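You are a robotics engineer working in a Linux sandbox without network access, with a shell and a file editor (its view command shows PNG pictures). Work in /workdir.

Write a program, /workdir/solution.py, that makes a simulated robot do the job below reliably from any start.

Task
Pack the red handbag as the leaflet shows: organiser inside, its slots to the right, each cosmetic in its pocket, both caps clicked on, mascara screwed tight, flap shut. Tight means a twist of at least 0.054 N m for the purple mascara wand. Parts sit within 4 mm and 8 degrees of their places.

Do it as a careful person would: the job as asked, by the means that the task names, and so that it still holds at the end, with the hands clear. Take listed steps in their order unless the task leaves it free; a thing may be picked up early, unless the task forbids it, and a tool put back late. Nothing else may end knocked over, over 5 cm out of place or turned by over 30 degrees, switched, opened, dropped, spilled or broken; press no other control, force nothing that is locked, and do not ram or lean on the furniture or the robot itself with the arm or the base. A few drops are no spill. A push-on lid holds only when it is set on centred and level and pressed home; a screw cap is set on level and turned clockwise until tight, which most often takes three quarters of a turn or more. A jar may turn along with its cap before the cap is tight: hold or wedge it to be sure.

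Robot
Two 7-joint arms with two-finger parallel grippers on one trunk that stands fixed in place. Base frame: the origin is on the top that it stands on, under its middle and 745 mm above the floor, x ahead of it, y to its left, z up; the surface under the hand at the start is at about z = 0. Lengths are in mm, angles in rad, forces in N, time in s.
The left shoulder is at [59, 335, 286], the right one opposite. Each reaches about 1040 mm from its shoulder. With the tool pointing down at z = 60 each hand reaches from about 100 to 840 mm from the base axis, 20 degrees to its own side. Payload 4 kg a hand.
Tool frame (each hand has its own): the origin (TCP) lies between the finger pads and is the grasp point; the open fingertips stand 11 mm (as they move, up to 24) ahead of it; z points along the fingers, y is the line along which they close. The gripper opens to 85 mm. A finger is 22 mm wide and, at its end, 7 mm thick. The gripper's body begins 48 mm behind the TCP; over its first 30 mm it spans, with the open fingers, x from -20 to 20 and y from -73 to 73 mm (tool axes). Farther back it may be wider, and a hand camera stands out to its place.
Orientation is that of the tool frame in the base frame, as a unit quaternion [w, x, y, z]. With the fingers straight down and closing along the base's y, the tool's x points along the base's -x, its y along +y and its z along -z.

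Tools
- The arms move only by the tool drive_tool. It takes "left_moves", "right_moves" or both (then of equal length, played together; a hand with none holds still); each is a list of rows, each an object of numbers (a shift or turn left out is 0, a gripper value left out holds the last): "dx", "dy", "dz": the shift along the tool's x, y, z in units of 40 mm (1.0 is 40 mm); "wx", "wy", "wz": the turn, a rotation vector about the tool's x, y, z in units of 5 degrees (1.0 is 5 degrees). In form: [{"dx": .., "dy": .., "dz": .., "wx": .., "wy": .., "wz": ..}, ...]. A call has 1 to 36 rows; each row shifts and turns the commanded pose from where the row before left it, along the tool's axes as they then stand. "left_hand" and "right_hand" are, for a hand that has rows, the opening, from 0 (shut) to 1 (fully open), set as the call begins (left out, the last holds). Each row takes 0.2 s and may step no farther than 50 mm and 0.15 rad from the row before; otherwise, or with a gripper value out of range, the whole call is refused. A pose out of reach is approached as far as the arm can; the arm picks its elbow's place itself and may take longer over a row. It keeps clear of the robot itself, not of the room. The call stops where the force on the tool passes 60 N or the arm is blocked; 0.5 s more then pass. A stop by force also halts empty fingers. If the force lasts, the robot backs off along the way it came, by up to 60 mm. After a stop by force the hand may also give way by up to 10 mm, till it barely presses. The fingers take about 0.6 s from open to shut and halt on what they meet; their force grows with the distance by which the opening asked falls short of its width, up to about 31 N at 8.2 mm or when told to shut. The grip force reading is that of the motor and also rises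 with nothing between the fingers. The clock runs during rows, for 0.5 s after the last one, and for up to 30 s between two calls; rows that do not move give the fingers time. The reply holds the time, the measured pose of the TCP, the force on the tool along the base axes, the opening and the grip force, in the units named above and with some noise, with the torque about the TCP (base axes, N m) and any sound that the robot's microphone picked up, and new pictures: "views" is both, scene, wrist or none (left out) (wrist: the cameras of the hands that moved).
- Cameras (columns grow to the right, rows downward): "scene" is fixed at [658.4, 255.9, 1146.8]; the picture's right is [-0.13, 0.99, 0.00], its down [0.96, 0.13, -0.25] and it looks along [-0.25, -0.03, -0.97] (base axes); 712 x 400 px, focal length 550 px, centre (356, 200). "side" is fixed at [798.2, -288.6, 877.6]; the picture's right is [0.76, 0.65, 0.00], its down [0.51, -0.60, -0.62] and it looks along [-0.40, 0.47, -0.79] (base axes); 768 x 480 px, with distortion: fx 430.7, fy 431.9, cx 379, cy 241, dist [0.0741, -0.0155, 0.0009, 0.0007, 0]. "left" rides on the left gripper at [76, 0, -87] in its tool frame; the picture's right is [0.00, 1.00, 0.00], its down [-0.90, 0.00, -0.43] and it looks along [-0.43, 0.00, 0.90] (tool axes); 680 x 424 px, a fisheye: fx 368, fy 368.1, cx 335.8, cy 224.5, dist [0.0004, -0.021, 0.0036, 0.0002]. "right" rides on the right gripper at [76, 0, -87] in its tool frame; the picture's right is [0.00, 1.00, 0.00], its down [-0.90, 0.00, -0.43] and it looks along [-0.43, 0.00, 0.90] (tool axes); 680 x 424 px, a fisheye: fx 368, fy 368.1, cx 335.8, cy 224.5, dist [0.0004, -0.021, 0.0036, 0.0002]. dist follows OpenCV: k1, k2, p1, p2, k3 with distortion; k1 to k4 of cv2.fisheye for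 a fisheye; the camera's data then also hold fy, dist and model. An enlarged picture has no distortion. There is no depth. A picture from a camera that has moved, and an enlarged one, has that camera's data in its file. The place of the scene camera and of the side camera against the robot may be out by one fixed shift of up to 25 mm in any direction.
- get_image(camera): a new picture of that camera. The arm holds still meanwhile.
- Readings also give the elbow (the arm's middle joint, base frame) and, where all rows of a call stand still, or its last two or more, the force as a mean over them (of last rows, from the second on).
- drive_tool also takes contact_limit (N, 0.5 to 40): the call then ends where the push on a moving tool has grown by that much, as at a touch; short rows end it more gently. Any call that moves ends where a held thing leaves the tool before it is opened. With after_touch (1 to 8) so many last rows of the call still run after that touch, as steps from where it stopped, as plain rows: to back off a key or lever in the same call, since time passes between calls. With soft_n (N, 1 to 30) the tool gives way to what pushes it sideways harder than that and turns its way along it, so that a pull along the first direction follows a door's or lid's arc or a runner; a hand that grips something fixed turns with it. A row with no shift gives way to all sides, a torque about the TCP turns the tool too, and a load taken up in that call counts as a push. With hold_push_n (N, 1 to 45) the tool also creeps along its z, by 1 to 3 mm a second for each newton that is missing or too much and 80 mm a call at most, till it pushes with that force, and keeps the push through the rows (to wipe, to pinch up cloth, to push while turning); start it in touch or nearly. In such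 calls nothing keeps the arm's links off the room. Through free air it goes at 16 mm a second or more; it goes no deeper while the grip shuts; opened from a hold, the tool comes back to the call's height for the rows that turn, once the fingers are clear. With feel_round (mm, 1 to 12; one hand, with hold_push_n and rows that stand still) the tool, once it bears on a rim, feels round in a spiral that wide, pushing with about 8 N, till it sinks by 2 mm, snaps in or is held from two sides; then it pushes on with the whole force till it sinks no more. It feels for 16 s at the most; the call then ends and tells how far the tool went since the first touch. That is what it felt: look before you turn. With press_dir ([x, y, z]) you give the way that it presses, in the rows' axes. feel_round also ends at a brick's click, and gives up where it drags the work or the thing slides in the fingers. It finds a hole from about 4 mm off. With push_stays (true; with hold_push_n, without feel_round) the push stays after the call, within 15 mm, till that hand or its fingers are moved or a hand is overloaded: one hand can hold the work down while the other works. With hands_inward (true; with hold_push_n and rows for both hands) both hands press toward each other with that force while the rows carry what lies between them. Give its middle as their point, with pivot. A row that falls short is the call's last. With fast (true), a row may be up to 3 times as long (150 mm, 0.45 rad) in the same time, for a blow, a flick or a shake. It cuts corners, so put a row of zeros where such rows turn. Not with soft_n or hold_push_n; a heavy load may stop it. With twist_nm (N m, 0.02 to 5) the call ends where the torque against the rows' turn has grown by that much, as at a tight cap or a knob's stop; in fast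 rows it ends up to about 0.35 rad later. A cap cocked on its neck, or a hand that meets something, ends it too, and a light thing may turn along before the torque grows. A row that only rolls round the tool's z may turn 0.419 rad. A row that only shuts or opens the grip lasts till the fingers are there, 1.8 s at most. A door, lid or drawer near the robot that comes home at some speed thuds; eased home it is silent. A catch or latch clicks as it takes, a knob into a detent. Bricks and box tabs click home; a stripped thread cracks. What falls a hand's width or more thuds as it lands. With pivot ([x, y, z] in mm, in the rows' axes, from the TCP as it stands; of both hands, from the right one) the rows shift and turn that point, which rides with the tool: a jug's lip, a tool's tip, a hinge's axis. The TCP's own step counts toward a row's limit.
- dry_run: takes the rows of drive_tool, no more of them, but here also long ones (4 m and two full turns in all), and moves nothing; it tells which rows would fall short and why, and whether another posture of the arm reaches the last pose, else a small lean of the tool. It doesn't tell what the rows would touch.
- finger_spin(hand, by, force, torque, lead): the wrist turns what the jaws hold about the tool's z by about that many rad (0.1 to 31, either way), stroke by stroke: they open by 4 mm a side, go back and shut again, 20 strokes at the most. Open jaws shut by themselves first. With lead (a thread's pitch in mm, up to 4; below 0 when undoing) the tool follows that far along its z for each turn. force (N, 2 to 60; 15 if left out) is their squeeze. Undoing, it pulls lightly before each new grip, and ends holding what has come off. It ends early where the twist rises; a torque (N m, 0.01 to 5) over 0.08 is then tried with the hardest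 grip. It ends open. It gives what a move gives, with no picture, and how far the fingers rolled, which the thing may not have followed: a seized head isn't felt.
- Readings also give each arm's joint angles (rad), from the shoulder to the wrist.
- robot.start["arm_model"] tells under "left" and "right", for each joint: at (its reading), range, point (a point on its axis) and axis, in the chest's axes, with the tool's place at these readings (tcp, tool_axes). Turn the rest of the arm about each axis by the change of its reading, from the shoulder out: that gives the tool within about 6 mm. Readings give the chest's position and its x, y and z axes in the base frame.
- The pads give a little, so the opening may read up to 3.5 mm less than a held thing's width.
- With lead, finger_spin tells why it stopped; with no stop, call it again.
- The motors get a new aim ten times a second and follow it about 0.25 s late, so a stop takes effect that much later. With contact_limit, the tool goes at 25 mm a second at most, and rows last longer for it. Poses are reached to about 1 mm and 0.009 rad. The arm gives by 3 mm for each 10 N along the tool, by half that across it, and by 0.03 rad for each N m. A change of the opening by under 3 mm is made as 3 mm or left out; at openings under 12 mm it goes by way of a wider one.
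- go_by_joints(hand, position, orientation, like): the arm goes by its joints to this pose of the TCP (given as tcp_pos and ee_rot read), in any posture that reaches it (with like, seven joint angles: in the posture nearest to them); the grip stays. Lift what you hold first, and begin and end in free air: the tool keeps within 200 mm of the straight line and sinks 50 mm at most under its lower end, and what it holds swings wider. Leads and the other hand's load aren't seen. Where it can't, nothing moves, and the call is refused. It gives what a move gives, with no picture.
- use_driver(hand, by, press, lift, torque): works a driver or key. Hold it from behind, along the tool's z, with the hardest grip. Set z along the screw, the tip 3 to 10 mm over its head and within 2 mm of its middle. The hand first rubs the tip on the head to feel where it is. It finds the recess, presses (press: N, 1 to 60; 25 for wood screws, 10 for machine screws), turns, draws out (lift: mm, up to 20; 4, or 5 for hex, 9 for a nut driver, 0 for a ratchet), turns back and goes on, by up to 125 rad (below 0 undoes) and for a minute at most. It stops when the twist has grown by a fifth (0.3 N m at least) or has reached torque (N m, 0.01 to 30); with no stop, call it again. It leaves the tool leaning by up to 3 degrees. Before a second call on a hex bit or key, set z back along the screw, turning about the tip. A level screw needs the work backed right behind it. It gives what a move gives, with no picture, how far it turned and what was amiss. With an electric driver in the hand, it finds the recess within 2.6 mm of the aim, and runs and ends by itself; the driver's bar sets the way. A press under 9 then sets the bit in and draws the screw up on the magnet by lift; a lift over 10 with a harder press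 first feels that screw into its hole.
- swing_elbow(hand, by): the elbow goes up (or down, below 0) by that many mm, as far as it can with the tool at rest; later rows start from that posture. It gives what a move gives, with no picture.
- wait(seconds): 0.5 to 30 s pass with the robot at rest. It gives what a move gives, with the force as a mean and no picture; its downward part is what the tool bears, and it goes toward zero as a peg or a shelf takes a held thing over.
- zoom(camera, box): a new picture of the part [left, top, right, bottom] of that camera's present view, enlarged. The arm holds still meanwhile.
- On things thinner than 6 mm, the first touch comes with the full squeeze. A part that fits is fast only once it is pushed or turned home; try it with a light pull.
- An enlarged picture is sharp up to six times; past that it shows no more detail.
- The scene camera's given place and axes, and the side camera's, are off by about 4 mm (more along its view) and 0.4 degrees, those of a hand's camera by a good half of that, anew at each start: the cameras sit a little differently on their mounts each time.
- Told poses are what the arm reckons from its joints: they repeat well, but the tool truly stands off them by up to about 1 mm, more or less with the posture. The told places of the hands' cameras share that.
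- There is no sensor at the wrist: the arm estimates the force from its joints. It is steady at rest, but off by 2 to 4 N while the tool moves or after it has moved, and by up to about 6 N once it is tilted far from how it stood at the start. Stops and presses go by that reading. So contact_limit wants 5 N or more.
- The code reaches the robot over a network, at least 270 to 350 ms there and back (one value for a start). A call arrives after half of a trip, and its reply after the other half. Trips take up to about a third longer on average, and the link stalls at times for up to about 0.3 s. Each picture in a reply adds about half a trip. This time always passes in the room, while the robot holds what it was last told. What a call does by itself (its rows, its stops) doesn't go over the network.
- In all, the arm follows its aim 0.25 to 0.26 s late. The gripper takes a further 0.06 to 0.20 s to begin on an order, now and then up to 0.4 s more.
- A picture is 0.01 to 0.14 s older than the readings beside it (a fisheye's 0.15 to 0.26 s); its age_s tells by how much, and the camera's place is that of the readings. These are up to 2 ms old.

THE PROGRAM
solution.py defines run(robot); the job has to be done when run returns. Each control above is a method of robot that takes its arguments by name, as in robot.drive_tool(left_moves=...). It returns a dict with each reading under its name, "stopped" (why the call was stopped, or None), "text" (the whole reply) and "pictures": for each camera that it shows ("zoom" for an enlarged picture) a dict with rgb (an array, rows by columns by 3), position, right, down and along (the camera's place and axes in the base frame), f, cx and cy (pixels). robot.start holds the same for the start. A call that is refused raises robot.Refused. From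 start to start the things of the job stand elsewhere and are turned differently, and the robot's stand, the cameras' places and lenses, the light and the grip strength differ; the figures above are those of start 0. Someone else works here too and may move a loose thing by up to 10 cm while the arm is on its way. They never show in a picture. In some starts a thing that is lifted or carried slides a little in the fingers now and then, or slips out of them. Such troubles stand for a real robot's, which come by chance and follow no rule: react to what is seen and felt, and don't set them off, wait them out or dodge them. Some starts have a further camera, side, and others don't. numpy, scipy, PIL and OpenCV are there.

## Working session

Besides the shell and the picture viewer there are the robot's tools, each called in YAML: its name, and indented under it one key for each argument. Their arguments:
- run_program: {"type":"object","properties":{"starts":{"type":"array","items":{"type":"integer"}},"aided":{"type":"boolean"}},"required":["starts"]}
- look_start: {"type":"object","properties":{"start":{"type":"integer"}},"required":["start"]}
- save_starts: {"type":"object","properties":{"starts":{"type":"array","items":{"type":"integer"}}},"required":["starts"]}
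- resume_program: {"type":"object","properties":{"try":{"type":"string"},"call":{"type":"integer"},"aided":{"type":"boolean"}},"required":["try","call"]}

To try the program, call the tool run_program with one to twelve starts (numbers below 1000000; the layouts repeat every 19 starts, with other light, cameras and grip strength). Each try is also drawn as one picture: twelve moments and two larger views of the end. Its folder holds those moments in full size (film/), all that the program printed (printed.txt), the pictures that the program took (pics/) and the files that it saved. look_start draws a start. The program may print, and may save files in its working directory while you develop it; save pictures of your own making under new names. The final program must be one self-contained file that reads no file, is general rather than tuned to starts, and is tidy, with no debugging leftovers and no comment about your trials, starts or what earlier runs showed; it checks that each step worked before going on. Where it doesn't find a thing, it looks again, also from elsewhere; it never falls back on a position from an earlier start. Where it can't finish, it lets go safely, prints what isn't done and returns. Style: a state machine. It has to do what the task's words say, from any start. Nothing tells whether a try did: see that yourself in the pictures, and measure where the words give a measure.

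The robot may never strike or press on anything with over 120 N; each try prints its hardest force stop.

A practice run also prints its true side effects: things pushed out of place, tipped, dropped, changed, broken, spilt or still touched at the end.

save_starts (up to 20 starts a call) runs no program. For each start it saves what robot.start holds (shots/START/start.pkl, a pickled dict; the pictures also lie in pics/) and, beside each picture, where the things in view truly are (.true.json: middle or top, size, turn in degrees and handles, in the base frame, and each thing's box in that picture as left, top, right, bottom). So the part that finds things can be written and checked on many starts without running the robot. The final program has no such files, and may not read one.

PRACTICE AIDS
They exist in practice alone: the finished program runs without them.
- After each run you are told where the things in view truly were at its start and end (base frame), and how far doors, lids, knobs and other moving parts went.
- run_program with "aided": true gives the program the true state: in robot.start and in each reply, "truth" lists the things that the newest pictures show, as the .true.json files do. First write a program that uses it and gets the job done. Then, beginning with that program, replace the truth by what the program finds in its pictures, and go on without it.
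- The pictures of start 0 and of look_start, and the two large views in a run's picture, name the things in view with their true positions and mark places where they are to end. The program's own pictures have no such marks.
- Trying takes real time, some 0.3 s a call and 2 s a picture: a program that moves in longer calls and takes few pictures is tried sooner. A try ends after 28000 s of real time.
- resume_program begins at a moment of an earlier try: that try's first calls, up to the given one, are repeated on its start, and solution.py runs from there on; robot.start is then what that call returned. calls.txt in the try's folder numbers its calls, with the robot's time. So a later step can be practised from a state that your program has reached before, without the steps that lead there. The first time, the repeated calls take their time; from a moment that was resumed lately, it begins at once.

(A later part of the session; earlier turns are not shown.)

View /workdir/my/leaf_b.png

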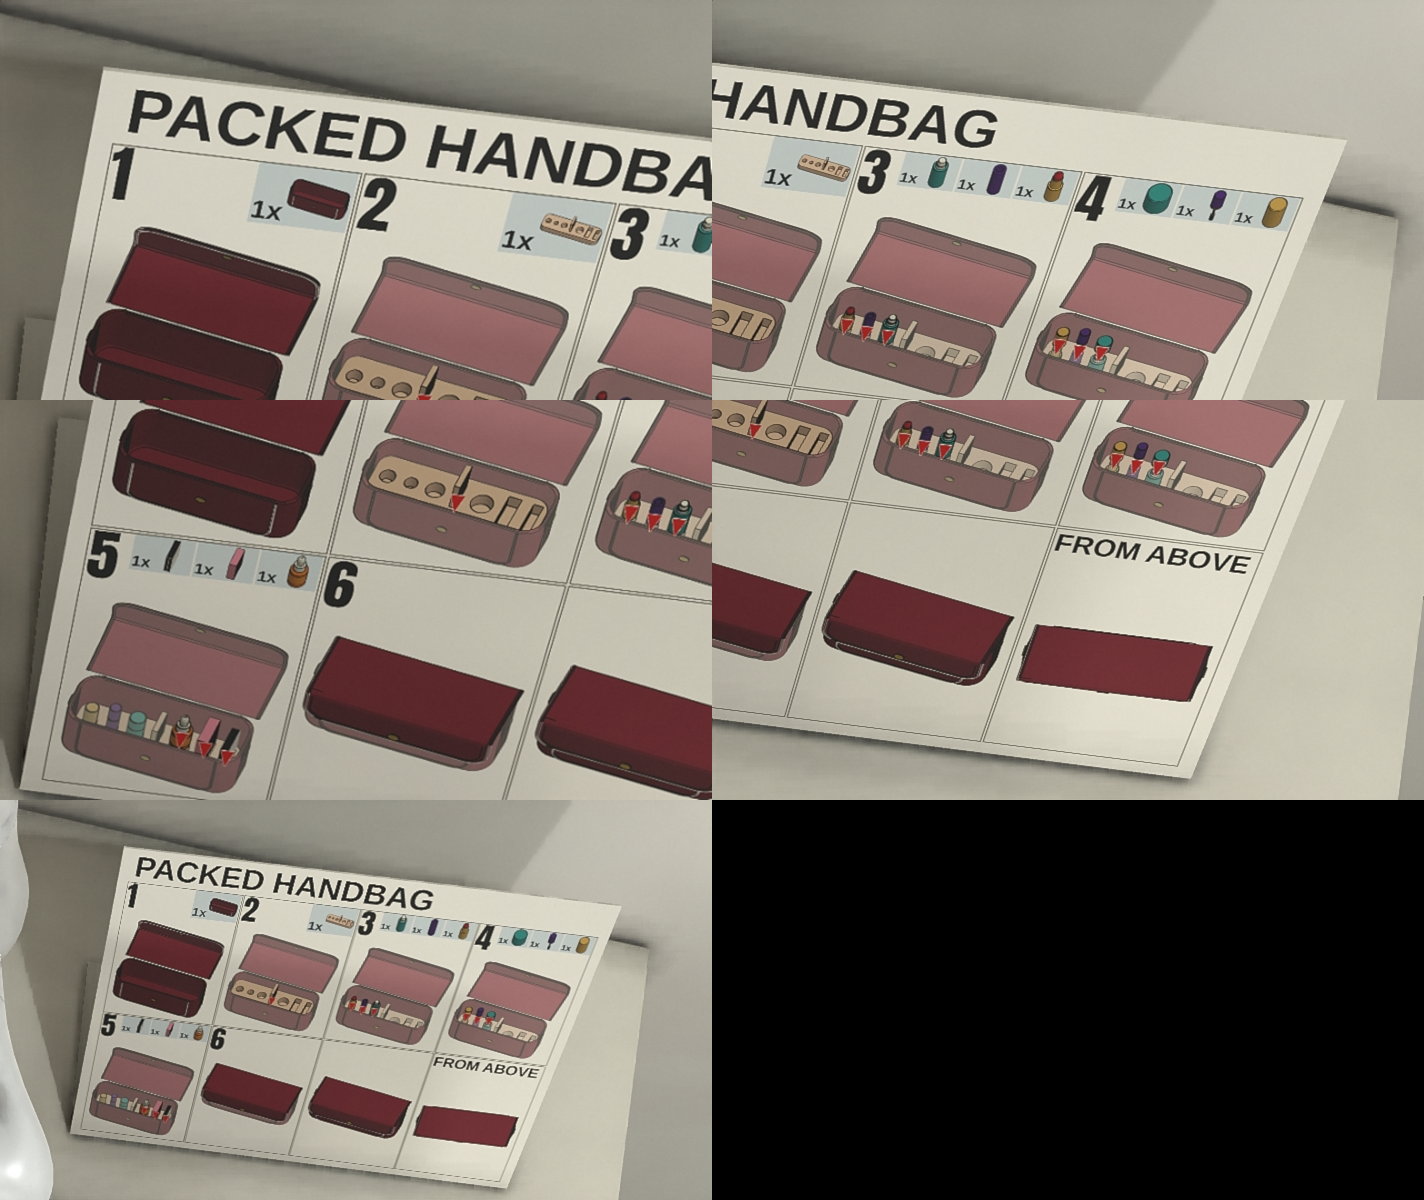

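```bash
cd /workdir; cat dev/sol_dev.py; cat dev/build.py; sed -n 140,480p runs/069_start206/calls.txt | awk '{printf "%s:%s ", $1, substr($4,1,2)} END{print ""}'; ls runs/069_start206/pics | grep png | tr '\n' ' '
```

```text
exec(open('/workdir/dev/hooks.py').read())
run=dev_run
import sys; sys.path.insert(0,'/workdir/dev')
from dv import source
open('/workdir/solution.py','w').write(source())
140:zo 141:dr 142:dr 143:dr 144:dr 145:dr 146:dr 147:dr 148:dr 149:dr 150:dr 151:dr 152:dr 153:dr 154:dr 155:dr 156:dr 157:dr 158:dr 159:dr 160:zo 161:dr 162:dr 163:zo 164:dr 165:dr 166:dr 167:zo 168:dr 169:dr 170:dr 171:zo 172:dr 173:dr 174:dr 175:dr 176:dr 177:dr 178:dr 179:zo 180:dr 181:dr 182:dr 183:dr 184:dr 185:dr 186:dr 187:zo 188:dr 189:dr 190:dr 191:dr 192:dr 193:dr 194:dr 195:zo 196:dr 197:dr 198:dr 199:dr 200:dr 201:dr 202:dr 203:zo 204:dr 205:dr 206:dr 207:dr 208:dr 209:dr 210:dr 211:zo 212:dr 213:zo 214:dr 215:dr 216:dr 217:dr 218:dr 219:dr 220:dr 221:dr 222:dr 223:dr 224:dr 225:dr 226:dr 227:dr 228:dr 229:dr 230:dr 231:dr 232:dr 233:zo 234:dr 235:zo 236:dr 237:dr 238:dr 239:dr 240:dr 241:dr 242:dr 243:zo 244:dr 245:zo 246:dr 247:dr 248:dr 249:dr 250:dr 251:dr 252:dr 253:dr 254:dr 255:dr 256:dr 257:dr 258:dr 259:dr 260:dr 261:dr 262:dr 263:dr 264:dr 265:dr 266:dr 267:dr 268:dr 269:dr 270:dr 271:dr 272:dr 273:dr 274:dr 275:dr 276:dr 277:dr 278:dr 279:dr 280:dr 281:dr 282:dr 283:dr 284:dr 285:dr 286:dr 287:dr 288:dr 289:dr 290:dr 291:dr 292:dr 293:dr 294:dr 295:dr 296:dr 297:dr 298:dr 299:dr 300:dr 301:dr 302:dr 303:dr 304:dr 305:dr 306:dr 307:dr 308:dr 309:dr 310:dr 311:dr 312:dr 313:dr 314:dr 315:dr 316:dr 317:dr 318:dr 319:dr 320:dr 321:dr 322:zo 323:dr 324:zo 325:dr 326:dr 327:dr 328:dr 329:dr 330:dr 331:dr 332:dr 333:zo 334:dr 335:dr 336:dr 337:dr 338:dr 339:dr 340:dr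 341:dr 342:zo 343:dr 344:dr 345:dr 346:dr 347:dr 348:dr 349:dr 350:dr 351:zo 352:dr 353:dr 354:dr 355:dr 356:dr 357:dr 358:dr 359:dr 360:dr 361:sw 362:ge 363:dr 364:zo 365:dr 366:dr 367:dr 368:dr 369:dr 370:dr 371:dr 372:dr 373:zo 374:dr 375:dr 376:zo 377:dr 378:dr 379:dr 380:dr 381:dr 382:dr 383:dr 384:zo 385:dr 386:zo 387:dr 388:dr 389:dr 390:dr 391:dr 392:dr 393:dr 394:zo 395:dr 396:dr 397:dr 398:dr 399:dr 400:dr 401:dr 402:dr 403:dr 404:dr 405:dr 406:dr 407:zo 408:dr 409:dr 410:dr 411:dr 412:dr 413:dr 414:dr 415:zo 416:dr 417:zo 418:dr 419:dr 420:dr 421:dr 422:dr 423:dr 424:dr 425:zo 426:dr 427:dr 428:zo 429:dr 430:dr 431:dr 432:dr 433:dr 434:dr 435:dr 436:zo 437:dr 438:zo 439:dr 440:dr 441:dr 442:dr 443:dr 444:dr 445:dr 446:zo 447:dr 448:zo 449:dr 450:dr 451:dr 452:dr 453:dr 454:dr 455:dr 456:dr 457:zo 458:dr 459:dr 460:dr 461:dr 462:dr 463:dr 464:dr 465:dr 466:zo 467:dr 468:dr 469:dr 470:dr 471:dr 472:dr 473:dr 474:dr 475:ge 476:dr 
000_left.png 000_right.png 000_scene.png 000_side.png 006_scene.png 007_side.png 010_left.png 012_left.png 015_left.png 019_left.png 022_zoom.png 024_zoom.png 028_zoom.png 031_zoom.png 041_zoom.png 054_zoom.png 065_zoom.png 068_zoom.png 073_zoom.png 078_zoom.png 088_zoom.png 090_zoom.png 099_zoom.png 103_zoom.png 112_zoom.png 114_zoom.png 123_zoom.png 126_zoom.png 129_zoom.png 134_zoom.png 143_zoom.png 145_zoom.png 154_zoom.png 158_zoom.png 167_zoom.png 169_zoom.png 191_zoom.png 194_zoom.png 198_zoom.png 203_zoom.png 212_zoom.png 220_zoom.png 229_zoom.png 238_zoom.png 247_zoom.png 249_zoom.png 270_zoom.png 273_zoom.png 281_zoom.png 283_zoom.png 365_zoom.png 368_zoom.png 377_zoom.png 386_zoom.png 396_zoom.png 407_left.png 409_zoom.png 419_zoom.png 422_zoom.png 430_zoom.png 432_zoom.png 441_zoom.png 454_zoom.png 463_zoom.png 465_zoom.png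 473_zoom.png 476_zoom.png 484_zoom.png 486_zoom.png 495_zoom.png 497_zoom.png 506_zoom.png 515_zoom.png 525_left.png 
```

```bash
cd /workdir; cat src/d_world.py
```

```text
# ---------------------------------------------------------------- what is known of the table

FLAT, ON_SIDE, ABOUT_TURN = rotvec([QUARTER, 0, 0]), rotvec([0, QUARTER, 0]), Place.level(np.zeros(3), np.pi)


def upright(place):
    return bool(place.axis[2] > 0.5)


def lying(place):
    return bool(abs(place.axis[2]) < 0.5)


def postures(thing):
    """The axes that the thing can have when it rests on a level top, in a list for each side that it can rest on."""
    turns = [about_z(angle) for angle in np.radians(np.arange(0, 360, 20))]
    if isinstance(thing, Turned):
        return [[np.eye(3)], [turn @ FLAT for turn in turns]]
    if isinstance(thing, Slab):
        return [[turn @ tilt for turn in turns[:9]] for tilt in (np.eye(3), FLAT, ON_SIDE)]
    return [turns]


def unexplained(colour, theirs):
    """Where a colour that is seen can't be that of the known things there, which have these colours."""
    return (theirs != colour) & (theirs != "robot") & (theirs != LOOKALIKES.get(colour, colour))


def leaflet_foot(view, about):
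    """The place of the leaflet, told from the lowest row of the red drawings behind this place; or None."""
    points = view.on_level(np.argwhere(view.coloured("red"))[:, ::-1], 30.0)
    points = points[(about.within(points)[:, 0] < 0.0) & (np.abs(about.within(points)[:, 1]) < 450.0)]
    if len(points) < 1000:
        return None
    frames = [Place.level(at_height(points.mean(0), 0.0), about.yaw + turn) for turn in np.radians(np.arange(-30, 31))]
    fronts = [np.percentile(frame.within(points)[:, 0], 99.5) for frame in frames]
    frame = frames[np.argmin(fronts)]
    x, y, _ = frame.within(points).T
    ends = np.percentile(y[x > min(fronts) - 70.0], [1, 99])
    return frame @ Place([min(fronts) + 42.0, ends.mean(), 0.0]) if np.ptp(ends) > 250.0 else None


class Patch:
    """The part of a view round a point, as a grid of rays, against which places of a thing are tried."""

    def __init__(self, world, view, thing, centre, radius):
        self.thing, self.eye = thing, view.eye
        sight = unit(centre - self.eye)
        across = unit(np.cross(sight, view.told_axes[1]))
        steps = np.linspace(-radius, radius, int(np.clip(radius, 44, 64)))
        points = centre + (steps[:, None, None] * across + steps[None, :, None] * np.cross(sight, across)).reshape(-1, 3)
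        pixels = view.project(points)
        self.rays, self.cell = unit(points - self.eye), (steps[1] - steps[0]) ** 2
        self.colours = sorted({solid.colour for solid in thing.solids} & {thing.colour, "red"})
        self.depth, theirs = world.depth(self.eye, self.rays, [thing], view.screens)
        shown = view.shows(pixels, 1) & (sight @ view.told_axes[2] > 0.3)
        self.depth[~shown] = 0.0
        self.seen = np.array([view.coloured(colour, pixels) & shown for colour in self.colours])
        self.unexplained = self.seen & np.array([unexplained(colour, theirs) for colour in self.colours])
        self.blobs = cv2.connectedComponents(self.unexplained.any(0).reshape(len(steps), -1).astype(np.uint8))[1].ravel()

    def compare(self, place):
        """The rays that should show the thing's colours if it were there, and those that do in the blobs that it meets."""
        entries = self.thing.entries(place.within(self.eye), self.rays @ place.axes)
        front = entries.min(0) < self.depth
        tints = np.array([str(solid.colour) for solid in self.thing.solids])[entries.argmin(0)]
        met = np.isin(self.blobs, self.blobs[front]) if self.blobs[front].any() else True
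        return np.array([front & (tints == colour) for colour in self.colours]), self.seen & front | self.unexplained & met

    def overlap(self, place):
        """The areas, in square mm, where picture and model agree and where either has the colours."""
        expected, seen = self.compare(place)
        return np.array([(expected & seen).sum(), (expected | seen).sum() * expected.any()]) * self.cell

    def aligned(self, place, limit):
        """The place, shifted on the level by at most limit so that its colour is centred on what is seen."""
        expected, seen = (rays[self.colours.index(self.thing.colour)] for rays in self.compare(place))
        if not expected.any() or not seen.any():
            return place
        here, there = self.rays[expected].mean(0), self.rays[seen].mean(0)
        shift = (place.out(self.thing.middle)[2] - self.eye[2]) * (there / there[2] - here / here[2])
        return place.shifted(shift * min(1.0, limit / (np.linalg.norm(shift) + 1e-9)))


class World:
    """The places of the things that have been found."""

    def __init__(self, shoulders):
        posts = [disc(55.0, 0.0, 70.0, "robot"), disc(35.0, 0.0, 900.0, "robot")]
        for x, y, z in shoulders:
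            posts += [disc(54.0, 0.0, z, "robot", (x, y)), disc(68.0, z - 70.0, z + 400.0, "robot", (x, y))]
        self.trunk = Thing("robot", None, posts)
        self.places = {self.trunk: Place(np.zeros(3))}

    def others(self, without):
        return [(thing, place) for thing, place in self.places.items() if thing not in without]

    def inside_board(self, p):
        """How far the point lies within the board's edge."""
        return float((BOARD.half - np.abs(self.places[BOARD].within(p)[:2])).min()) if BOARD in self.places else -100.0

    def in_bag(self, p):
        return BAG in self.places and bool(BAG.inside.distance(at_height(self.places[BAG].within(p), RIM)) < 0)

    def supports(self, thing, p, slack):
        """The heights of the tops that the thing may rest on within slack of this point."""
        if isinstance(thing, Bag):
            return [0.0]
        inside = self.inside_board(p)
        heights = [BOARD_TOP] * int(inside > -slack) + [0.0] * int(inside < slack)
        if self.in_bag(p):
            lined = thing is not ORGANISER and ORGANISER in self.places and self.in_bag(self.places[ORGANISER].origin)
            heights.append(BAG_FLOOR + DECK * lined)
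        return heights

    @staticmethod
    def resting(thing, axes, p, height):
        """The place of the thing with these axes, on a top of this height, with its middle over p."""
        low = 0.0 if isinstance(thing, Bag) else (thing.corners @ axes.T)[:, 2].min()
        return Place(at_height(p - axes @ thing.middle, height - low), axes)

    def clearances(self, points, without, enough):
        """The least distance of the points from each thing, if that is less than enough."""
        for thing, place in self.others(without):
            q = place.within(points)
            near = (np.abs(q - thing.middle) < np.abs(thing.corners - thing.middle).max(0) + max(enough, 0.0)).all(1)
            yield float(thing.distance(q[near]).min(initial=enough)) if near.any() else enough

    def room(self, points, corners, without=(), enough=30.0):
        """The least of these, the table counted in, for points that ride along straight lines through the corners."""
        for pose in [*corners[:1], *between(corners, 14.0)]:
            moved = pose.out(points)
            enough = min(moved[:, 2].min(), *self.clearances(moved, without, enough))
            if enough < 0.0:
                break
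        return enough

    def depth(self, eye, rays, without=(), screens=()):
        """How far along each ray the nearest thing is, and its colour."""
        nearest, colours = np.full(len(rays), np.inf), np.full(len(rays), None)
        for thing, place in [*self.others(without), *screens]:
            line = place.out(thing.middle) - eye
            near = np.flatnonzero(line @ line - (rays @ line) ** 2 < thing.radius**2)
            if len(near):
                entries = thing.entries(place.within(eye), rays[near] @ place.axes)
                closer = entries.min(0) < nearest[near]
                nearest[near[closer]] = entries.min(0)[closer]
                colours[near[closer]] = np.array([solid.colour for solid in thing.solids], object)[entries.argmin(0)[closer]]
        return nearest, colours

    def visible(self, eye, points, without=(), screens=()):
        return self.depth(eye, unit(points - eye), without, screens)[0] > np.linalg.norm(points - eye, axis=1) - 1.5

    def balance(self, view):
        """Learn the camera's grey from the board, once that is in view."""
        if BOARD in self.places and not view.camera.balanced:
            points = self.places[BOARD].out(np.mgrid[-150:151:10, -370:371:10, BOARD_TOP:BOARD_TOP + 1].reshape(3, -1).T)
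            pixels = view.project(points)
            keep = view.shows(pixels) & self.visible(view.eye, points, (), view.screens)
            if keep.sum() > 100:
                view.camera.grey = np.median(view.sample(view.rgb, pixels[keep, None])[:, 0], 0)
                view.camera.balanced = True

    def outline(self, thing, place, view, hide):
        """The thing's contour in the base frame; with hide, less what it or anything else hides."""
        groups, eye = [], place.within(view.eye)
        for points, tangents, outward, colour, visible in thing.outline(eye):
            if hide and visible.any():
                beside = points + 0.8 * outward
                own = thing.entries(eye, unit(beside - eye)).min(0) > np.linalg.norm(beside - eye, axis=1) - 1.5
                both_sides = place.out(np.concatenate([beside, points - 2.0 * outward]))
                visible = visible & own & self.visible(view.eye, both_sides, [thing], view.screens).reshape(2, -1).all(0)
            groups.append((place.out(points), tangents @ place.axes.T, outward @ place.axes.T, colour, visible))
        return groups

    def fit(self, views, thing, guess, frame, spread, reaches=(4.0, 2.0, 1.0, 0.6), mount_spread=None):
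        """Refine a place by the edges; spread is how far it may shift along and turn about the frame's axes.

        Gives the place and the share of its outline that was found.
        """
        free, inner = np.flatnonzero(spread), frame.inverse() @ guess

        def moved(values):
            change = np.zeros(6)
            change[free] = values
            return frame.nudged(change) @ inner

        values, share = fit_edges(views, lambda v, view, hide: self.outline(thing, moved(v), view, hide),
                                  np.zeros(len(free)), np.array(spread, float)[free], reaches, mount_spread)
        return moved(values), share

    def refit(self, views, thing, guess, reaches=(4.0, 2.0, 1.0, 0.6), mount_spread=None):
        """The same for a thing that rests on a level top."""
        turn = 0.0 if isinstance(thing, Turned) and not lying(guess) else reaches[0] / thing.radius
        spread = [reaches[0], reaches[0], 0, 0, 0, turn]
        return self.fit(views, thing, guess, Place(guess.out(thing.middle)), spread, reaches, mount_spread)

    def hollowness(self, view, thing, place):
        """By what share the middle of the end that faces the camera is darker than its rim, and which end that is."""
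        end = thing.length * (place.within(view.eye)[2] > thing.middle[2])
        bore, outer = thing.hollow[1], thing.half[0]
        rim, middle = (np.concatenate([ring([0, 0, end], radius, 24)[0] for radius in radii])
                       for radii in ([(bore + outer) / 2], [0.25 * bore, 0.5 * bore, 0.7 * bore]))
        levels = []
        for points in (place.out(rim), place.out(middle)):
            pixels = view.project(points)
            keep = view.shows(pixels) & self.visible(view.eye, points, [thing], view.screens)
            if keep.mean() < 0.4:
                return None, end
            levels.append(np.median(view.sample(view.rgb, pixels[keep, None]).sum(-1)))
        return 1.0 - levels[1] / levels[0], end

    def evidence(self, view, thing, place):
        """How many points of the thing's outline are found in the view, less a part of those that are not."""
        place, share = self.refit([view], thing, place)
        groups = self.outline(thing, place, view, True)
        return (share - 0.3) * sum((visible & view.shows(view.project(points))).sum() for points, *_, visible in groups)

    def oriented(self, views, thing, place):
        """The thing's place, turned end for end if its pockets, its opening or its neck are seen at the other end."""
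        if thing is ORGANISER:
            return max((place, place @ ABOUT_TURN),
                       key=lambda way: sum(self.refit([view], thing, way, (8.0, 4.0, 2.5, 1.2))[1] for view in views))
        if not (thing.hollow or isinstance(thing, Turned) and lying(place)):
            return place
        other, vote = place @ Place(2 * thing.body.place.origin, rotvec([0, np.pi, 0])), 0.0
        if not self.fits_in(thing, other):
            return place
        for view in views:
            if thing.hollow:
                darker, end = self.hollowness(view, thing, self.refit([view], thing, place)[0])
                vote += 0.0 if darker is None else (darker - 0.15) * (1 if end == thing.hollow[0] else -1)
            else:
                vote += self.evidence(view, thing, place) - self.evidence(view, thing, other)
        return other if vote < 0 else place

    def fits_in(self, thing, place):
        """Whether the thing can be there without reaching far into the board or through the bag's wall."""
        if thing is BAG:
            return True
        skin = place.out(thing.skin)
        sides = BAG.inside.distance(self.places[BAG].within(skin[skin[:, 2] < RIM]) * [1, 1, 0] + RIM * UP)
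        straddles = (sides < -5.0).any() and (sides > 8.0).any()
        return not straddles and BOARD.distance(self.places[BOARD].within(skin)).min() > -5.0

    def hidden(self, view, thing, place):
        """The share of the thing that the view would not show."""
        skin = place.out(thing.skin)
        return 1.0 - (self.visible(view.eye, skin, [thing], view.screens) & view.shows(view.project(skin))).mean()

    def patches(self, views, thing, place, margin=22.0):
        return [Patch(self, view, thing, place.out(thing.middle), thing.radius + margin) for view in views]

    @staticmethod
    def agreement(patches, place, slack=3.0):
        """How well the colours bear this place out, from 0 to 1; each view may be off by slack."""
        shared, either = sum(patch.overlap(patch.aligned(place, slack)) for patch in patches)
        return shared / max(either, 1.0) * min(1.0, shared / 120.0)

    def borne_out(self, views, thing, place, slack=3.0):
        return self.agreement(self.patches(views, thing, place), place, slack)

    def centred(self, view, thing, place):
        """The place, shifted by a little onto the thing's colour."""
        return self.patches([view], thing, place)[0].aligned(place, 12.0)

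    def askew(self, views, thing, mouth):
        """The place of the thing if it leans with its foot caught in the mouth of a hole; None if it seems not to lean."""
        patches = self.patches(views, thing, mouth)
        guesses = [mouth.nudged(np.r_[0, 0, 0, tilt * heading(k * np.pi / 6)]).backed(depth)
                   for tilt, k, depth in product((0.15, 0.3, 0.45), range(12), (3.0, 6.5, 10.0))]
        guess = max(guesses, key=lambda place: self.agreement(patches, place, 1.0))
        spread = [2.0, 2.0, 3.0, 0.1, 0.1, 0.05 * isinstance(thing, Slab)]
        place = self.fit(views, thing, guess, mouth, spread, (5.0, 3.0, 1.5, 0.8))[0]
        return place if 0.7 < place.axis[2] < 0.996 else None

    def blobs(self, view, thing):
        """The points, at the height of the thing's middle, of patches of its colour that nothing known explains."""
        mask = cv2.morphologyEx(view.coloured(thing.colour).astype(np.uint8), cv2.MORPH_CLOSE, np.ones((3, 3)))
        count, labels, stats, _ = cv2.connectedComponentsWithStats(mask)
        found = []
        for k in np.flatnonzero(stats[1:, 4] >= 12) + 1:
            pixels = np.argwhere(labels == k)[::1 + stats[k, 4] // 400, ::-1].astype(float)
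            new = unexplained(thing.colour, self.depth(view.eye, view.rays(pixels), [thing], view.screens)[1])
            if new.mean() > 0.3:
                point = view.on_level(pixels[new].mean(0), thing.middle[2])
                area = stats[k, 4] * new.mean() * (np.linalg.norm(point - view.eye) / view.focal[0]) ** 2
                if 0.04 < area / thing.radius**2 < 8.0 and 50 < np.linalg.norm(point[:2]) < 950 and point[0] > -50:
                    found.append((area, point))
        return [point for _, point in sorted(found, key=lambda blob: -blob[0])[:4]]

    def candidates(self, view, thing, point):
        """The likeliest places of the thing for the blob at this point."""
        patch, trials = Patch(self, view, thing, point, thing.radius + 30.0), []

        def trial(axes, p, height):
            place = self.resting(thing, axes, p, height)
            for _ in range(2):
                place = patch.aligned(place, 60.0)
            return self.agreement([patch], place, 0.0), height, place

        for height, turns in product(self.supports(thing, point, 40.0), postures(thing)):
            found = sorted((trial(axes, point, height) for axes in turns), key=lambda t: -t[0])
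            trials += [entry for entry in found[:2 if isinstance(thing, Slab) else 3] if entry[0] > 0.25]
        for best in trials:
            for angle in (0.12, 0.06, 0.03) * (lying(best[2]) or not isinstance(thing, Turned)):
                _, height, place = best
                turned = [trial(about_z(a) @ place.axes, place.out(thing.middle), height) for a in (-angle, angle)]
                best = max([best] + turned, key=lambda t: t[0])
            if best[1] in self.supports(thing, best[2].out(thing.middle), 4.0) and self.fits_in(thing, best[2]):
                yield best[2]
                if thing is ORGANISER:
                    yield best[2] @ ABOUT_TURN

    def search(self, views, thing, likely=(), newest=2):
        """The place that best explains the views, and how well it does.

        The likely places are tried, and all that fit a patch of the thing's colour in the newest views.
        """
        best = (None, 0.0)
        for view in views[-newest:]:
            guesses = [(place, None) for point in self.blobs(view, thing) for place in self.candidates(view, thing, point)]
            guesses += [(guess, place) for place in likely for guess in (place, self.centred(view, thing, place))]
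            slack = 3.5 if view.camera.mount.any() else 10.0
            for place, home in guesses:
                place, share = self.refit([view], thing, place, (4.0 + thing.radius / 30, 2.5, 1.2))
                bonus = 0.08 - 0.04 * max(0.0, apart(place.origin, home.origin) - slack) if home else 0.0
                remote = max(0.0, -self.inside_board(place.origin) - 150.0) / 800.0
                if thing.colour == "black" and not home:  # The shadow behind another thing looks like a part of it.
                    bonus = -0.6 * min(self.hidden(other, thing, place) for other in views)
                score = 0.75 * self.borne_out(views, thing, place) + 0.25 * share + bonus - remote
                best = max(best, (place, score), key=lambda entry: entry[1])
        return best
```

```bash
cd /workdir; python3 - <<'E'
from PIL import Image
ims=[Image.open(f'runs/069_start206/pics/{i}_zoom.png') for i in (368,377,386,396,409,419)]
W=max(i.width for i in ims);H=max(i.height for i in ims)
o=Image.new('RGB',(W*2,H*3))
for k,i in enumerate(ims): o.paste(i,((k%2)*W,(k//2)*H))
o.save('my/c206.png')
E
cat dev/hooks.py; cat /tmp/mkres.sh
```

```text
"""dev only: run the job with logging"""
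import sys; sys.path.insert(0,'/workdir/dev')
import time,traceback
exec(open('/workdir/dev/tr.py').read())
def wrap_log(cls,name,fmt):
    f=getattr(cls,name)
    def g(self,*a,**k):
        t0=time.process_time(); r=f(self,*a,**k); m=fmt(self,r,*a,**k)
        if m: log('   ',name,m,'(%.1fs)'%(time.process_time()-t0))
        return r
    setattr(cls,name,g)
DEPTH=[0]
def quiet(cls,name):
    f=getattr(cls,name)
    def g(self,*a,**k):
        DEPTH[0]+=1
        try: return f(self,*a,**k)
        finally: DEPTH[0]-=1
    setattr(cls,name,g)
ROBOT=[None]; OV=[0]
def tr(th):
    t=ROBOT[0].truth.get(NAMES.get(th)) if ROBOT[0] else None
    return '' if not t else 'TRUE %s %s t%s'%(t['centre'],t['yaw'],t['tilt'])
def draw(W,view,pairs,tag):
    g=[]
    for th,pl in pairs: g+=W.outline(th,pl,view,True)
    im=overlay(view,g); cv2.putText(im,tag,(5,20),0,.6,(0,255,255),2); cv2.imwrite('ov%03d.jpg'%OV[0],im); OV[0]+=1
    return 'ov%03d'%(OV[0]-1)
for n in ('search','oriented'): quiet(World,n)
quiet(Planner,'plan')
wrap_log(World,'search',lambda W,r,views,th,*a,**k:'%s -> %s %.2f %s'%(th.name,show(th,r[0]),r[1],tr(th)))
wrap_log(World,'refit',lambda W,r,views,th,g,*a,**k:None if DEPTH[0] else '%s share %.2f moved %s %s %s'%(show(th,r[0]),r[1],(r[0].origin-g.origin).round(1),tr(th),draw(W,views[-1],[(th,r[0])],'%s %.2f'%(th.name,r[1])) if views else ''))
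wrap_log(World,'borne_out',lambda W,r,views,th,*a,**k:None if DEPTH[0] else '%s %.2f'%(th.name,r))
wrap_log(World,'hollowness',lambda W,r,view,th,pl:'%s %s %s'%(th.name,r,draw(W,view,[(th,pl)],'hollow')))
def plan_text(P,r,th,pl,*a,**k):
    if DEPTH[0]: return
    if r is None: return 'none'
    return '%s %s cost %.2f direct %s tcp %s psi %.0f axis %s open %.0f out %d landing %s'%(th.name,r.hand.side,r.cost,r.direct,r.pose.origin.round(),np.degrees(r.pose.psi),r.pose.axis.round(2),r.opening,len(r.way_out),show(th,r.landing))
wrap_log(Planner,'plan',plan_text)
def terr(h,th,old):
    t=ROBOT[0].truth.get(NAMES.get(th))
    if not t: return ''
    e=h.pose.within(t['centre'])-old.out(th.middle)
    return '%s true-old(tool) %s tilt %s'%('SLID' if np.linalg.norm(e)>3.2 or 2<t['tilt']<45 else '',e.round(1),t['tilt'])
_ch=Hand.check_hold
def check_hold(self,view):
    old=self.hold; t0=time.process_time(); _ch(self,view); th=self.thing; pl=self.pose@self.hold
    sh=self.world.fit([view],th,pl,self.pose,[.01,0,0,0,0,0],(.6,))[1]; ag=self.world.borne_out([view],th,pl,0.) if 0 else self.world.agreement(self.world.patches([view],th,pl),pl,0.)
    log('    hold',th.name,'shift',(self.hold.origin-old.origin).round(1),'turn',np.degrees(unrot(self.hold.axes@old.axes.T)).round(1),'share %.2f agree %.2f'%(sh,ag),terr(self,th,old),draw(self.world,view,[(th,pl)],'hold'),'(%.1fs)'%(time.process_time()-t0))
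Hand.check_hold=check_hold
def state_hook(name):
    f=getattr(Job,name)
    def g(self):
        log('==',name.upper(),self.thing and self.thing.name,'call',ROBOT[0].n,'t',ROBOT[0].last['t'])
        ROBOT[0].snap(self,name)
        if STOP and STOP(self,name): raise SystemExit
        try: return f(self)
        except Trouble as e: log('!! TROUBLE',e); raise
    setattr(Job,name,g)
STOP=None
for st in State:
    if st is not State.END: state_hook(st.name.lower())
def snap(s,job,name):
    d=dict(state=name,call=s.n,places={th.name:(pl.origin,pl.axes) for th,pl in job.places.items()},cams={h.side:(h.camera.mount.copy(),h.camera.grey,h.camera.balanced,h.parked) for h in job.hands},
      packed=[t.name for t in job.packed],sure=[t.name for t in job.sure],thing=job.thing and job.thing.name,hand=job.hand.side,calibrated=job.calibrated,
      hold=job.hand.thing and (job.hand.hold.origin,job.hand.hold.axes,job.hand.width))
    with open('states.pkl','ab') as f: pickle.dump(d,f)
Log.snap=snap
def dev_run(robot):
    pickle.dump({k:v for k,v in robot.start.items()},open('start.pkl','wb')); robot=ROBOT[0]=Log(robot)
    try: Job(robot).run()
    except SystemExit: pass
    except Exception: log(traceback.format_exc()); print(traceback.format_exc()[-900:])
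    log('END t',robot.last['t'],'calls',robot.n,'cpu %.0f'%time.process_time())
def restore(robot,run,start,call=None,state=None):
    """a Job as it stood at the last snapshot at or before the call"""
    robot=ROBOT[0]=Log(robot); now=robot.start
    f=folder(run,start)+'/start.pkl'
    robot.start=pickle.load(open(f if os.path.exists(f) else '/workdir/shots/%d/start.pkl'%start,'rb'))
    J=Job(robot); d=[x for x in states(run,start) if x['call']<=call and state in(None,x['state'])][-1]
    for n,(o,a) in d['places'].items():
        if n in ALL: J.places[ALL[n]]=Place(o,a)
    H={h.side:h for h in J.hands}
    for k,h in H.items():
        h.camera.mount,h.camera.grey,h.camera.balanced,h.parked=d['cams'][k]; h.reading=now
    J.packed=[ALL[n] for n in d['packed']]; J.sure={ALL[n] for n in d['sure']}; J.thing=ALL.get(d['thing']); J.hand=H[d['hand']]; J.calibrated=d['calibrated']
    if d['hold']:
        J.hand.thing=J.thing; J.hand.hold=Place(*d['hold'][:2]); J.hand.width=d['hold'][2]; J.plan=Grasp(None,0,0,True)
    robot.n=call; robot.last=now
    return J
def rel(J):
    J.hand.look(); T=ROBOT[0].truth; w,t=T['purple mascara wand'],T['purple mascara']
    return 'rel %d wand %s %s tube %s'%((t['yaw']-w['yaw'])%360,w['yaw'],w['foot_top_z'],t['yaw'])

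_fo=Arm.follow
def follow(self,poses,*a,**k):
    j=np.array(self.read("joint angles")); n=ROBOT[0].n
    for pose in poses:
        for _ in range(3):
            tool,points,axes=self.forward(j); sl=np.r_[np.cross(axes,tool.origin-points).T/1000,axes.T]
            j=j+sl.T@np.linalg.solve(sl@sl.T+1e-4*np.eye(6),np.r_[(pose.origin-tool.origin)/1000,unrot(pose.axes@tool.axes.T)])
    r=_fo(self,poses,*a,**k); e=np.array(self.read('elbow'))
    if r and ROBOT[0].n==n+1 and np.linalg.norm(points[3]-e)>40: log('    ELBOW sim',points[3].round(),j,'real',self.read('joint angles'))
    if self.behind(e)>120: log('    BEHIND',round(self.behind(e)))
    return r
Arm.follow=follow

_fo2=Arm.follow
def follow2(self,poses,*a,**k):
    if BAG in self.world.places and LEAFLET in self.world.places:
        pts=np.concatenate([self.bulk(o) for o in (self.opening,k.get('opening')) if o is not None])
        sw=np.concatenate([p.out(pts) for p in between([self.pose]+list(poses),8.0)])
        q=self.world.places[BAG].within(sw); d=min(s.distance(q).min() for s in BAG.solids[1:])
        if d<12 and 'contact_limit' not in k: log('    NEAR flap %.0f'%d)
        if len(poses)>6 and np.linalg.norm((poses[-1].origin-self.pose.origin)[:2])>60:
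            for (th,_),c in zip(self.world.others([self.thing]),self.world.clearances(sw,[self.thing],10.)):
                if c<10: log('    NEAR',th.name,'%.0f'%c)
    return _fo2(self,poses,*a,**k)
Arm.follow=follow2
#!/bin/bash
# run start call state
cat > /workdir/solution.py <<EOT
exec(open('/workdir/dev/hooks.py').read())
def run(robot):
    J=restore(robot,$1,$2,$3); J.face(J.places[BAG]) if not J.calibrated else None
    J.calibrated=False; J.face(J.places[BAG]); J.calibrated=True
    Job.survey=lambda self: State.$4
    ${5:-pass}
    try: J.run()
    except SystemExit: pass
    except Exception: print(traceback.format_exc()[-900:])
EOT
```

View /workdir/my/c206.png

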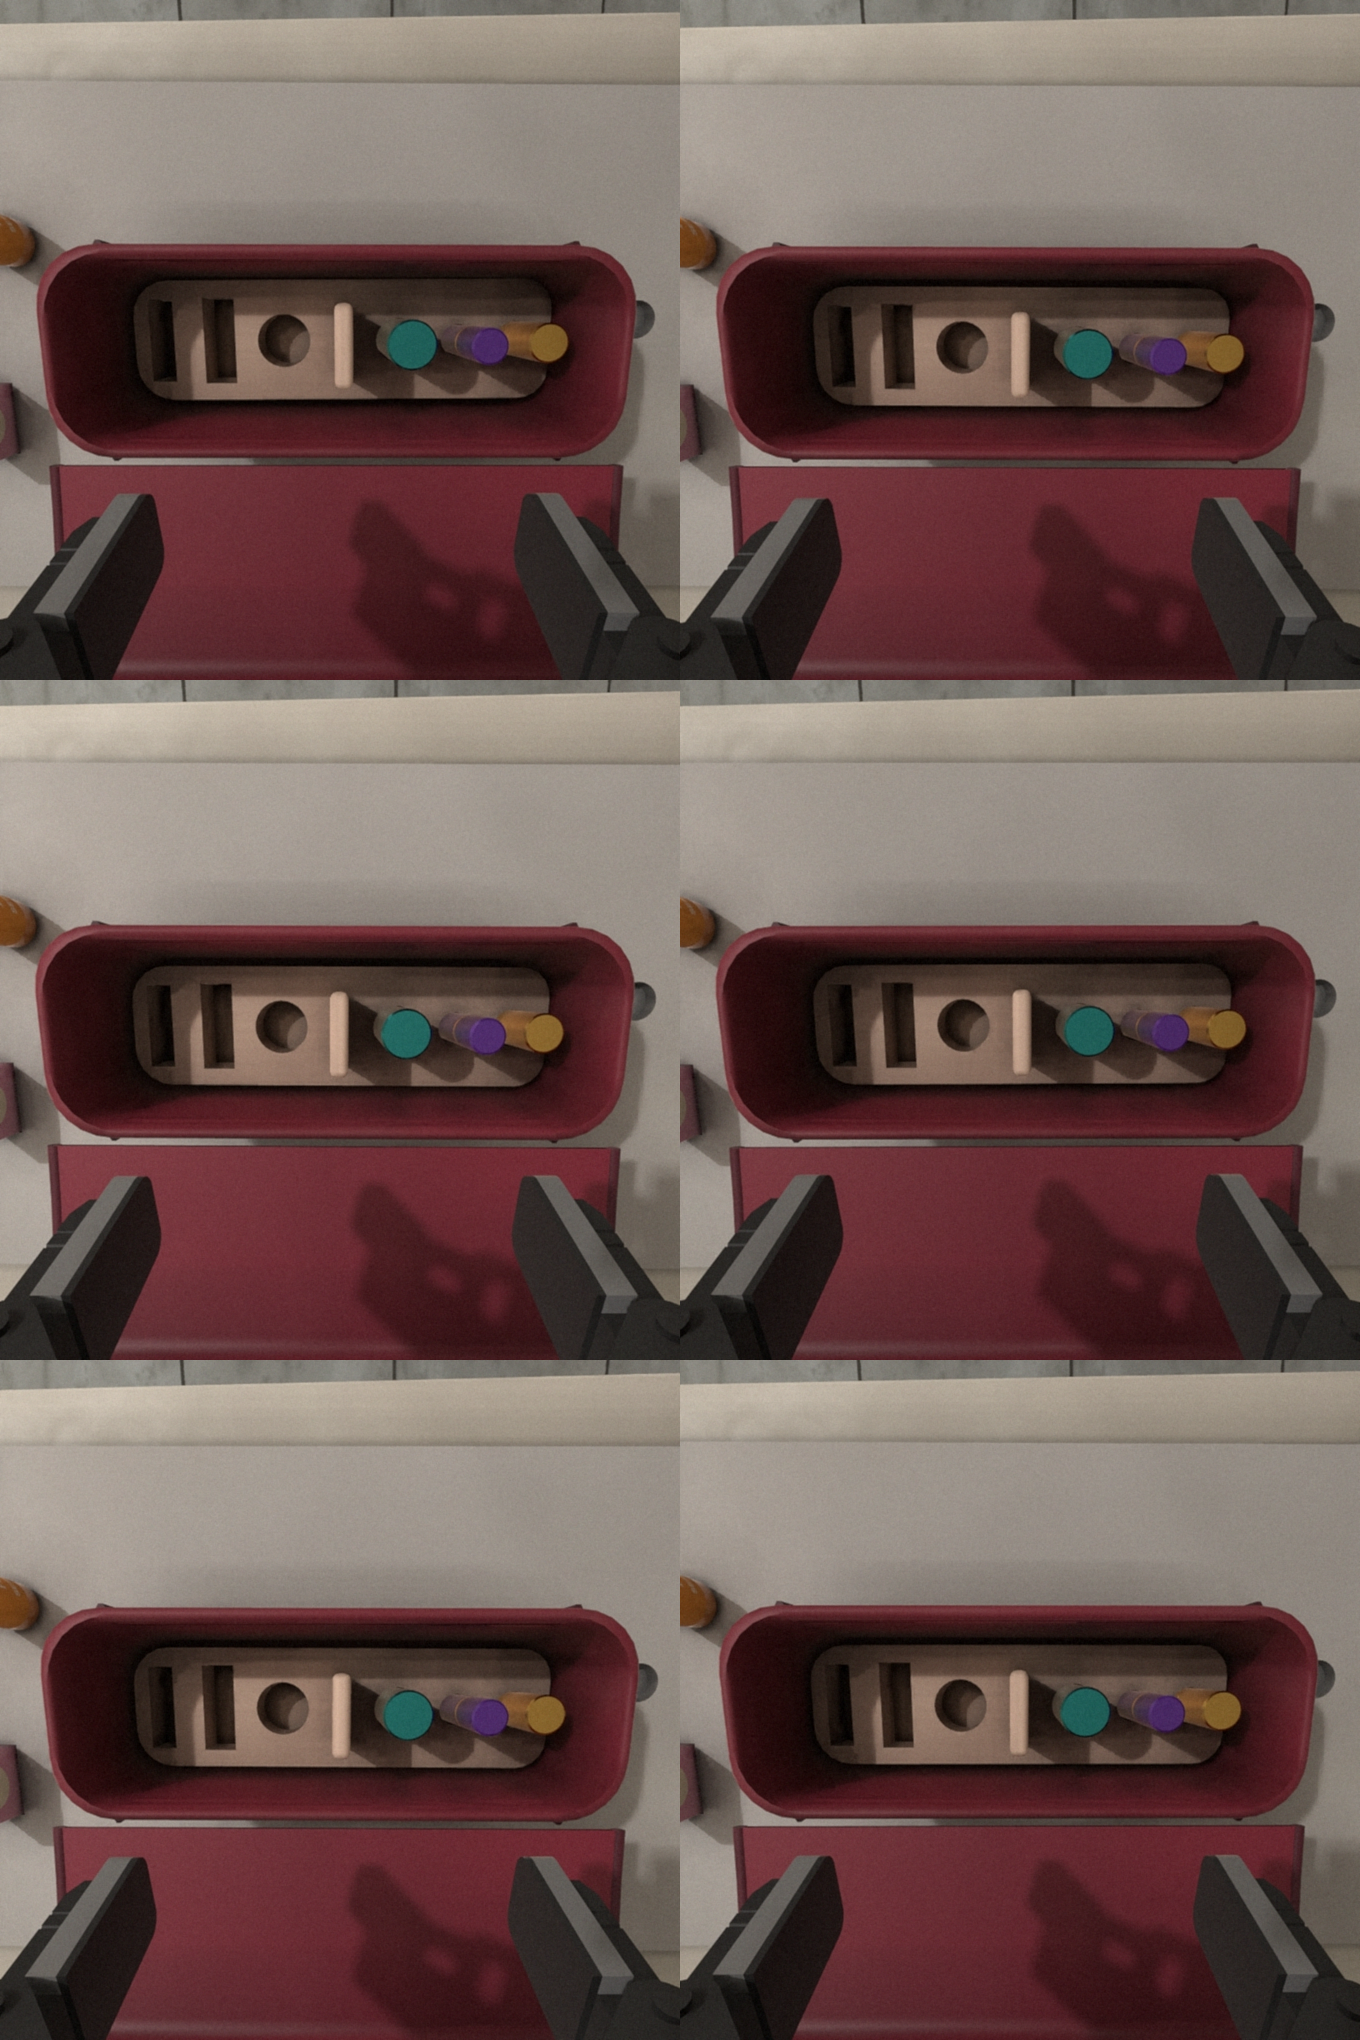

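```bash
cd /workdir; grep -l "rel " runs/*/*.txt runs/*/*.log 2>/dev/null | head -30; ls runs/068* -d; ls runs/068_start198 | head -20; grep -n "def roll" -A22 src/*.py; grep -n "def bear" -A16 src/*.py; grep -n "def ease" -A12 src/*.py; grep -n "def rewind" -A14 src/*.py; cat dev/tr.py
```

```text
runs/013_start17/printed.txt
runs/014_start17/printed.txt
runs/015_start17/printed.txt
runs/017_start17/printed.txt
runs/018_start17/printed.txt
runs/019_start17/printed.txt
runs/020_start17/printed.txt
runs/028_start17/printed.txt
runs/042_start70/printed.txt
runs/043_start71/printed.txt
runs/044_start48/printed.txt
runs/046_start82/log.txt
runs/046_start87/log.txt
runs/046_start88/log.txt
runs/046_start89/log.txt
runs/046_start90/log.txt
runs/046_start91/log.txt
runs/046_start92/log.txt
runs/046_start93/log.txt
runs/046_start94/log.txt
runs/046_start95/log.txt
runs/046_start97/log.txt
runs/068_start10
runs/068_start14
runs/068_start16
runs/068_start198
runs/068_start2
runs/068_start5
calls.txt
film
film.png
log.txt
ov000.jpg
ov001.jpg
ov002.jpg
ov003.jpg
ov004.jpg
ov005.jpg
ov006.jpg
ov007.jpg
ov008.jpg
ov009.jpg
ov010.jpg
ov011.jpg
ov012.jpg
ov013.jpg
ov014.jpg
ov015.jpg
src/e_hands.py:194:    def roll(self, angle, step=0.33, **options):
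src/e_hands.py-195-        """Turn clockwise about the fingers; tell whether nothing stopped that."""
src/e_hands.py-196-        rows = int(np.ceil(abs(angle) / step)) or 1
src/e_hands.py-197-        return self.drive([[0, 0, 0, 0, 0, angle / rows]] * rows + [np.zeros(6)], **options)
src/e_hands.py-198-
src/e_hands.py-199-    def rewind(self, stroke):
src/e_hands.py-200-        """Roll to where a stroke of this angle begins that lies in the middle of the wrist's range."""
src/e_hands.py-201-        self.roll(self.sign * self.read("joint angles")[6] - stroke / 2)
src/e_hands.py-202-
src/e_hands.py-203-    def bear(self, force):
src/e_hands.py-204-        """Push along the fingers with this force."""
src/e_hands.py-205-        self.drive([np.zeros(6)] * 6, hold_push_n=force)
src/e_hands.py-206-
src/e_hands.py-207-    def ease(self):
src/e_hands.py-208-        """Take the push off."""
src/e_hands.py-209-        self.drive([np.r_[(0.32 * max(self.lift, 0.0) + 1.0) * UP @ self.pose.axes, 0, 0, 0], np.zeros(6), np.zeros(6)])
src/e_hands.py-210-
src/e_hands.py-211-
src/e_hands.py-212-# ---------------------------------------------------------------- grasps
src/e_hands.py-213-
src/e_hands.py-214-class Grasp:
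src/e_hands.py-215-    """A way to hold a thing: the hand's pose, the width between the pads and how awkward it is."""
src/e_hands.py-216-
src/a_motion.py:56:def bearing(v):
src/a_motion.py-57-    return float(np.arctan2(v[1], v[0]))
src/a_motion.py-58-
src/a_motion.py-59-
src/a_motion.py-60-def apart(p, q):
src/a_motion.py-61-    return float(np.hypot(p[0] - q[0], p[1] - q[1]))
src/a_motion.py-62-
src/a_motion.py-63-
src/a_motion.py-64-class Place:
src/a_motion.py-65-    """Where a thing or a hand is: its origin and its axes."""
src/a_motion.py-66-
src/a_motion.py-67-    def __init__(self, origin, axes=np.eye(3)):
src/a_motion.py-68-        self.origin, self.axes = np.array(origin, float), np.array(axes, float)
src/a_motion.py-69-
src/a_motion.py-70-    @classmethod
src/a_motion.py-71-    def level(cls, p, yaw):
src/a_motion.py-72-        return cls(p, about_z(yaw))
--
src/e_hands.py:203:    def bear(self, force):
src/e_hands.py-204-        """Push along the fingers with this force."""
src/e_hands.py-205-        self.drive([np.zeros(6)] * 6, hold_push_n=force)
src/e_hands.py-206-
src/e_hands.py-207-    def ease(self):
src/e_hands.py-208-        """Take the push off."""
src/e_hands.py-209-        self.drive([np.r_[(0.32 * max(self.lift, 0.0) + 1.0) * UP @ self.pose.axes, 0, 0, 0], np.zeros(6), np.zeros(6)])
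src/e_hands.py-210-
src/e_hands.py-211-
src/e_hands.py-212-# ---------------------------------------------------------------- grasps
src/e_hands.py-213-
src/e_hands.py-214-class Grasp:
src/e_hands.py-215-    """A way to hold a thing: the hand's pose, the width between the pads and how awkward it is."""
src/e_hands.py-216-
src/e_hands.py-217-    def __init__(self, pose, width, cost, direct=False):
src/e_hands.py-218-        self.pose, self.width, self.cost, self.direct = pose, width, cost, direct
src/e_hands.py-219-        self.thing = self.source = self.hand = self.opening = self.way_out = self.landing = None
src/e_hands.py:207:    def ease(self):
src/e_hands.py-208-        """Take the push off."""
src/e_hands.py-209-        self.drive([np.r_[(0.32 * max(self.lift, 0.0) + 1.0) * UP @ self.pose.axes, 0, 0, 0], np.zeros(6), np.zeros(6)])
src/e_hands.py-210-
src/e_hands.py-211-
src/e_hands.py-212-# ---------------------------------------------------------------- grasps
src/e_hands.py-213-
src/e_hands.py-214-class Grasp:
src/e_hands.py-215-    """A way to hold a thing: the hand's pose, the width between the pads and how awkward it is."""
src/e_hands.py-216-
src/e_hands.py-217-    def __init__(self, pose, width, cost, direct=False):
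src/e_hands.py-218-        self.pose, self.width, self.cost, self.direct = pose, width, cost, direct
src/e_hands.py-219-        self.thing = self.source = self.hand = self.opening = self.way_out = self.landing = None
src/e_hands.py:199:    def rewind(self, stroke):
src/e_hands.py-200-        """Roll to where a stroke of this angle begins that lies in the middle of the wrist's range."""
src/e_hands.py-201-        self.roll(self.sign * self.read("joint angles")[6] - stroke / 2)
src/e_hands.py-202-
src/e_hands.py-203-    def bear(self, force):
src/e_hands.py-204-        """Push along the fingers with this force."""
src/e_hands.py-205-        self.drive([np.zeros(6)] * 6, hold_push_n=force)
src/e_hands.py-206-
src/e_hands.py-207-    def ease(self):
src/e_hands.py-208-        """Take the push off."""
src/e_hands.py-209-        self.drive([np.r_[(0.32 * max(self.lift, 0.0) + 1.0) * UP @ self.pose.axes, 0, 0, 0], np.zeros(6), np.zeros(6)])
src/e_hands.py-210-
src/e_hands.py-211-
src/e_hands.py-212-# ---------------------------------------------------------------- grasps
src/e_hands.py-213-
import sys; sys.path.insert(0,'/workdir/dev')
from dv import *
exec(source(*globals().get('PARTS','abcdef')))
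rad=np.radians
NAMES={LIPSTICK:'gold lipstick',MASCARA:'purple mascara',PERFUME:'teal perfume spray',SERUM:'orange serum bottle',LIPSTICK_CAP:'gold lipstick cap',PERFUME_CAP:'teal perfume cap',WAND:'purple mascara wand',CARTON:'pink highlighter carton',COMPACT:'black blusher compact',ORGANISER:'beige organiser',BAG:'red handbag',BOARD:'white work board',STAND:'steel wand stand'}
def true_places(T):
    P={}
    for th,n in NAMES.items():
        t=T.get(n)
        if t and t['tilt']<30: P[th]=Place.level([*t['centre'][:2],0 if th is BAG else t['foot_top_z'][0]],rad(t['yaw']-90))
    return P
def tool_of(p):
    r=p['reading']; c=p['cam']; w,x,y,z=r[c+'_ee_rot']
    return Place(r[c+'_tcp_pos'],Rotation.from_quat([x,y,z,w]).as_matrix())
def view_of(p,cam): return View(p,cam,[(hand_shape(round(p['reading'][p['cam']+'_opening']),False),tool_of(p))])
def show(th,pl): return 'None' if pl is None else '%s %s %s'%(th.name,pl.out(th.middle).round(1),('LY %.0f'%np.degrees(bearing(pl.axis)) if lying(pl) else round(np.degrees(pl.yaw),1)))
def states(run,start=None):
    out=[]
    with open(folder(run,start)+'/states.pkl','rb') as f:
        while True:
            try: out.append(pickle.load(f))
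            except EOFError: return out
ALL={t.name:t for t in [*NAMES,LEAFLET]}
def world_of(d):
    W=World([np.array([59,335,286.]),np.array([59,-335,286.])])
    for n,(o,a) in d['places'].items():
        if n in ALL: W.places[ALL[n]]=Place(o,a)
    return W
def cam_of(d,p):
    c=Camera(p); c.mount,c.grey,c.balanced,_=d['cams'][p['cam']]; return c
```

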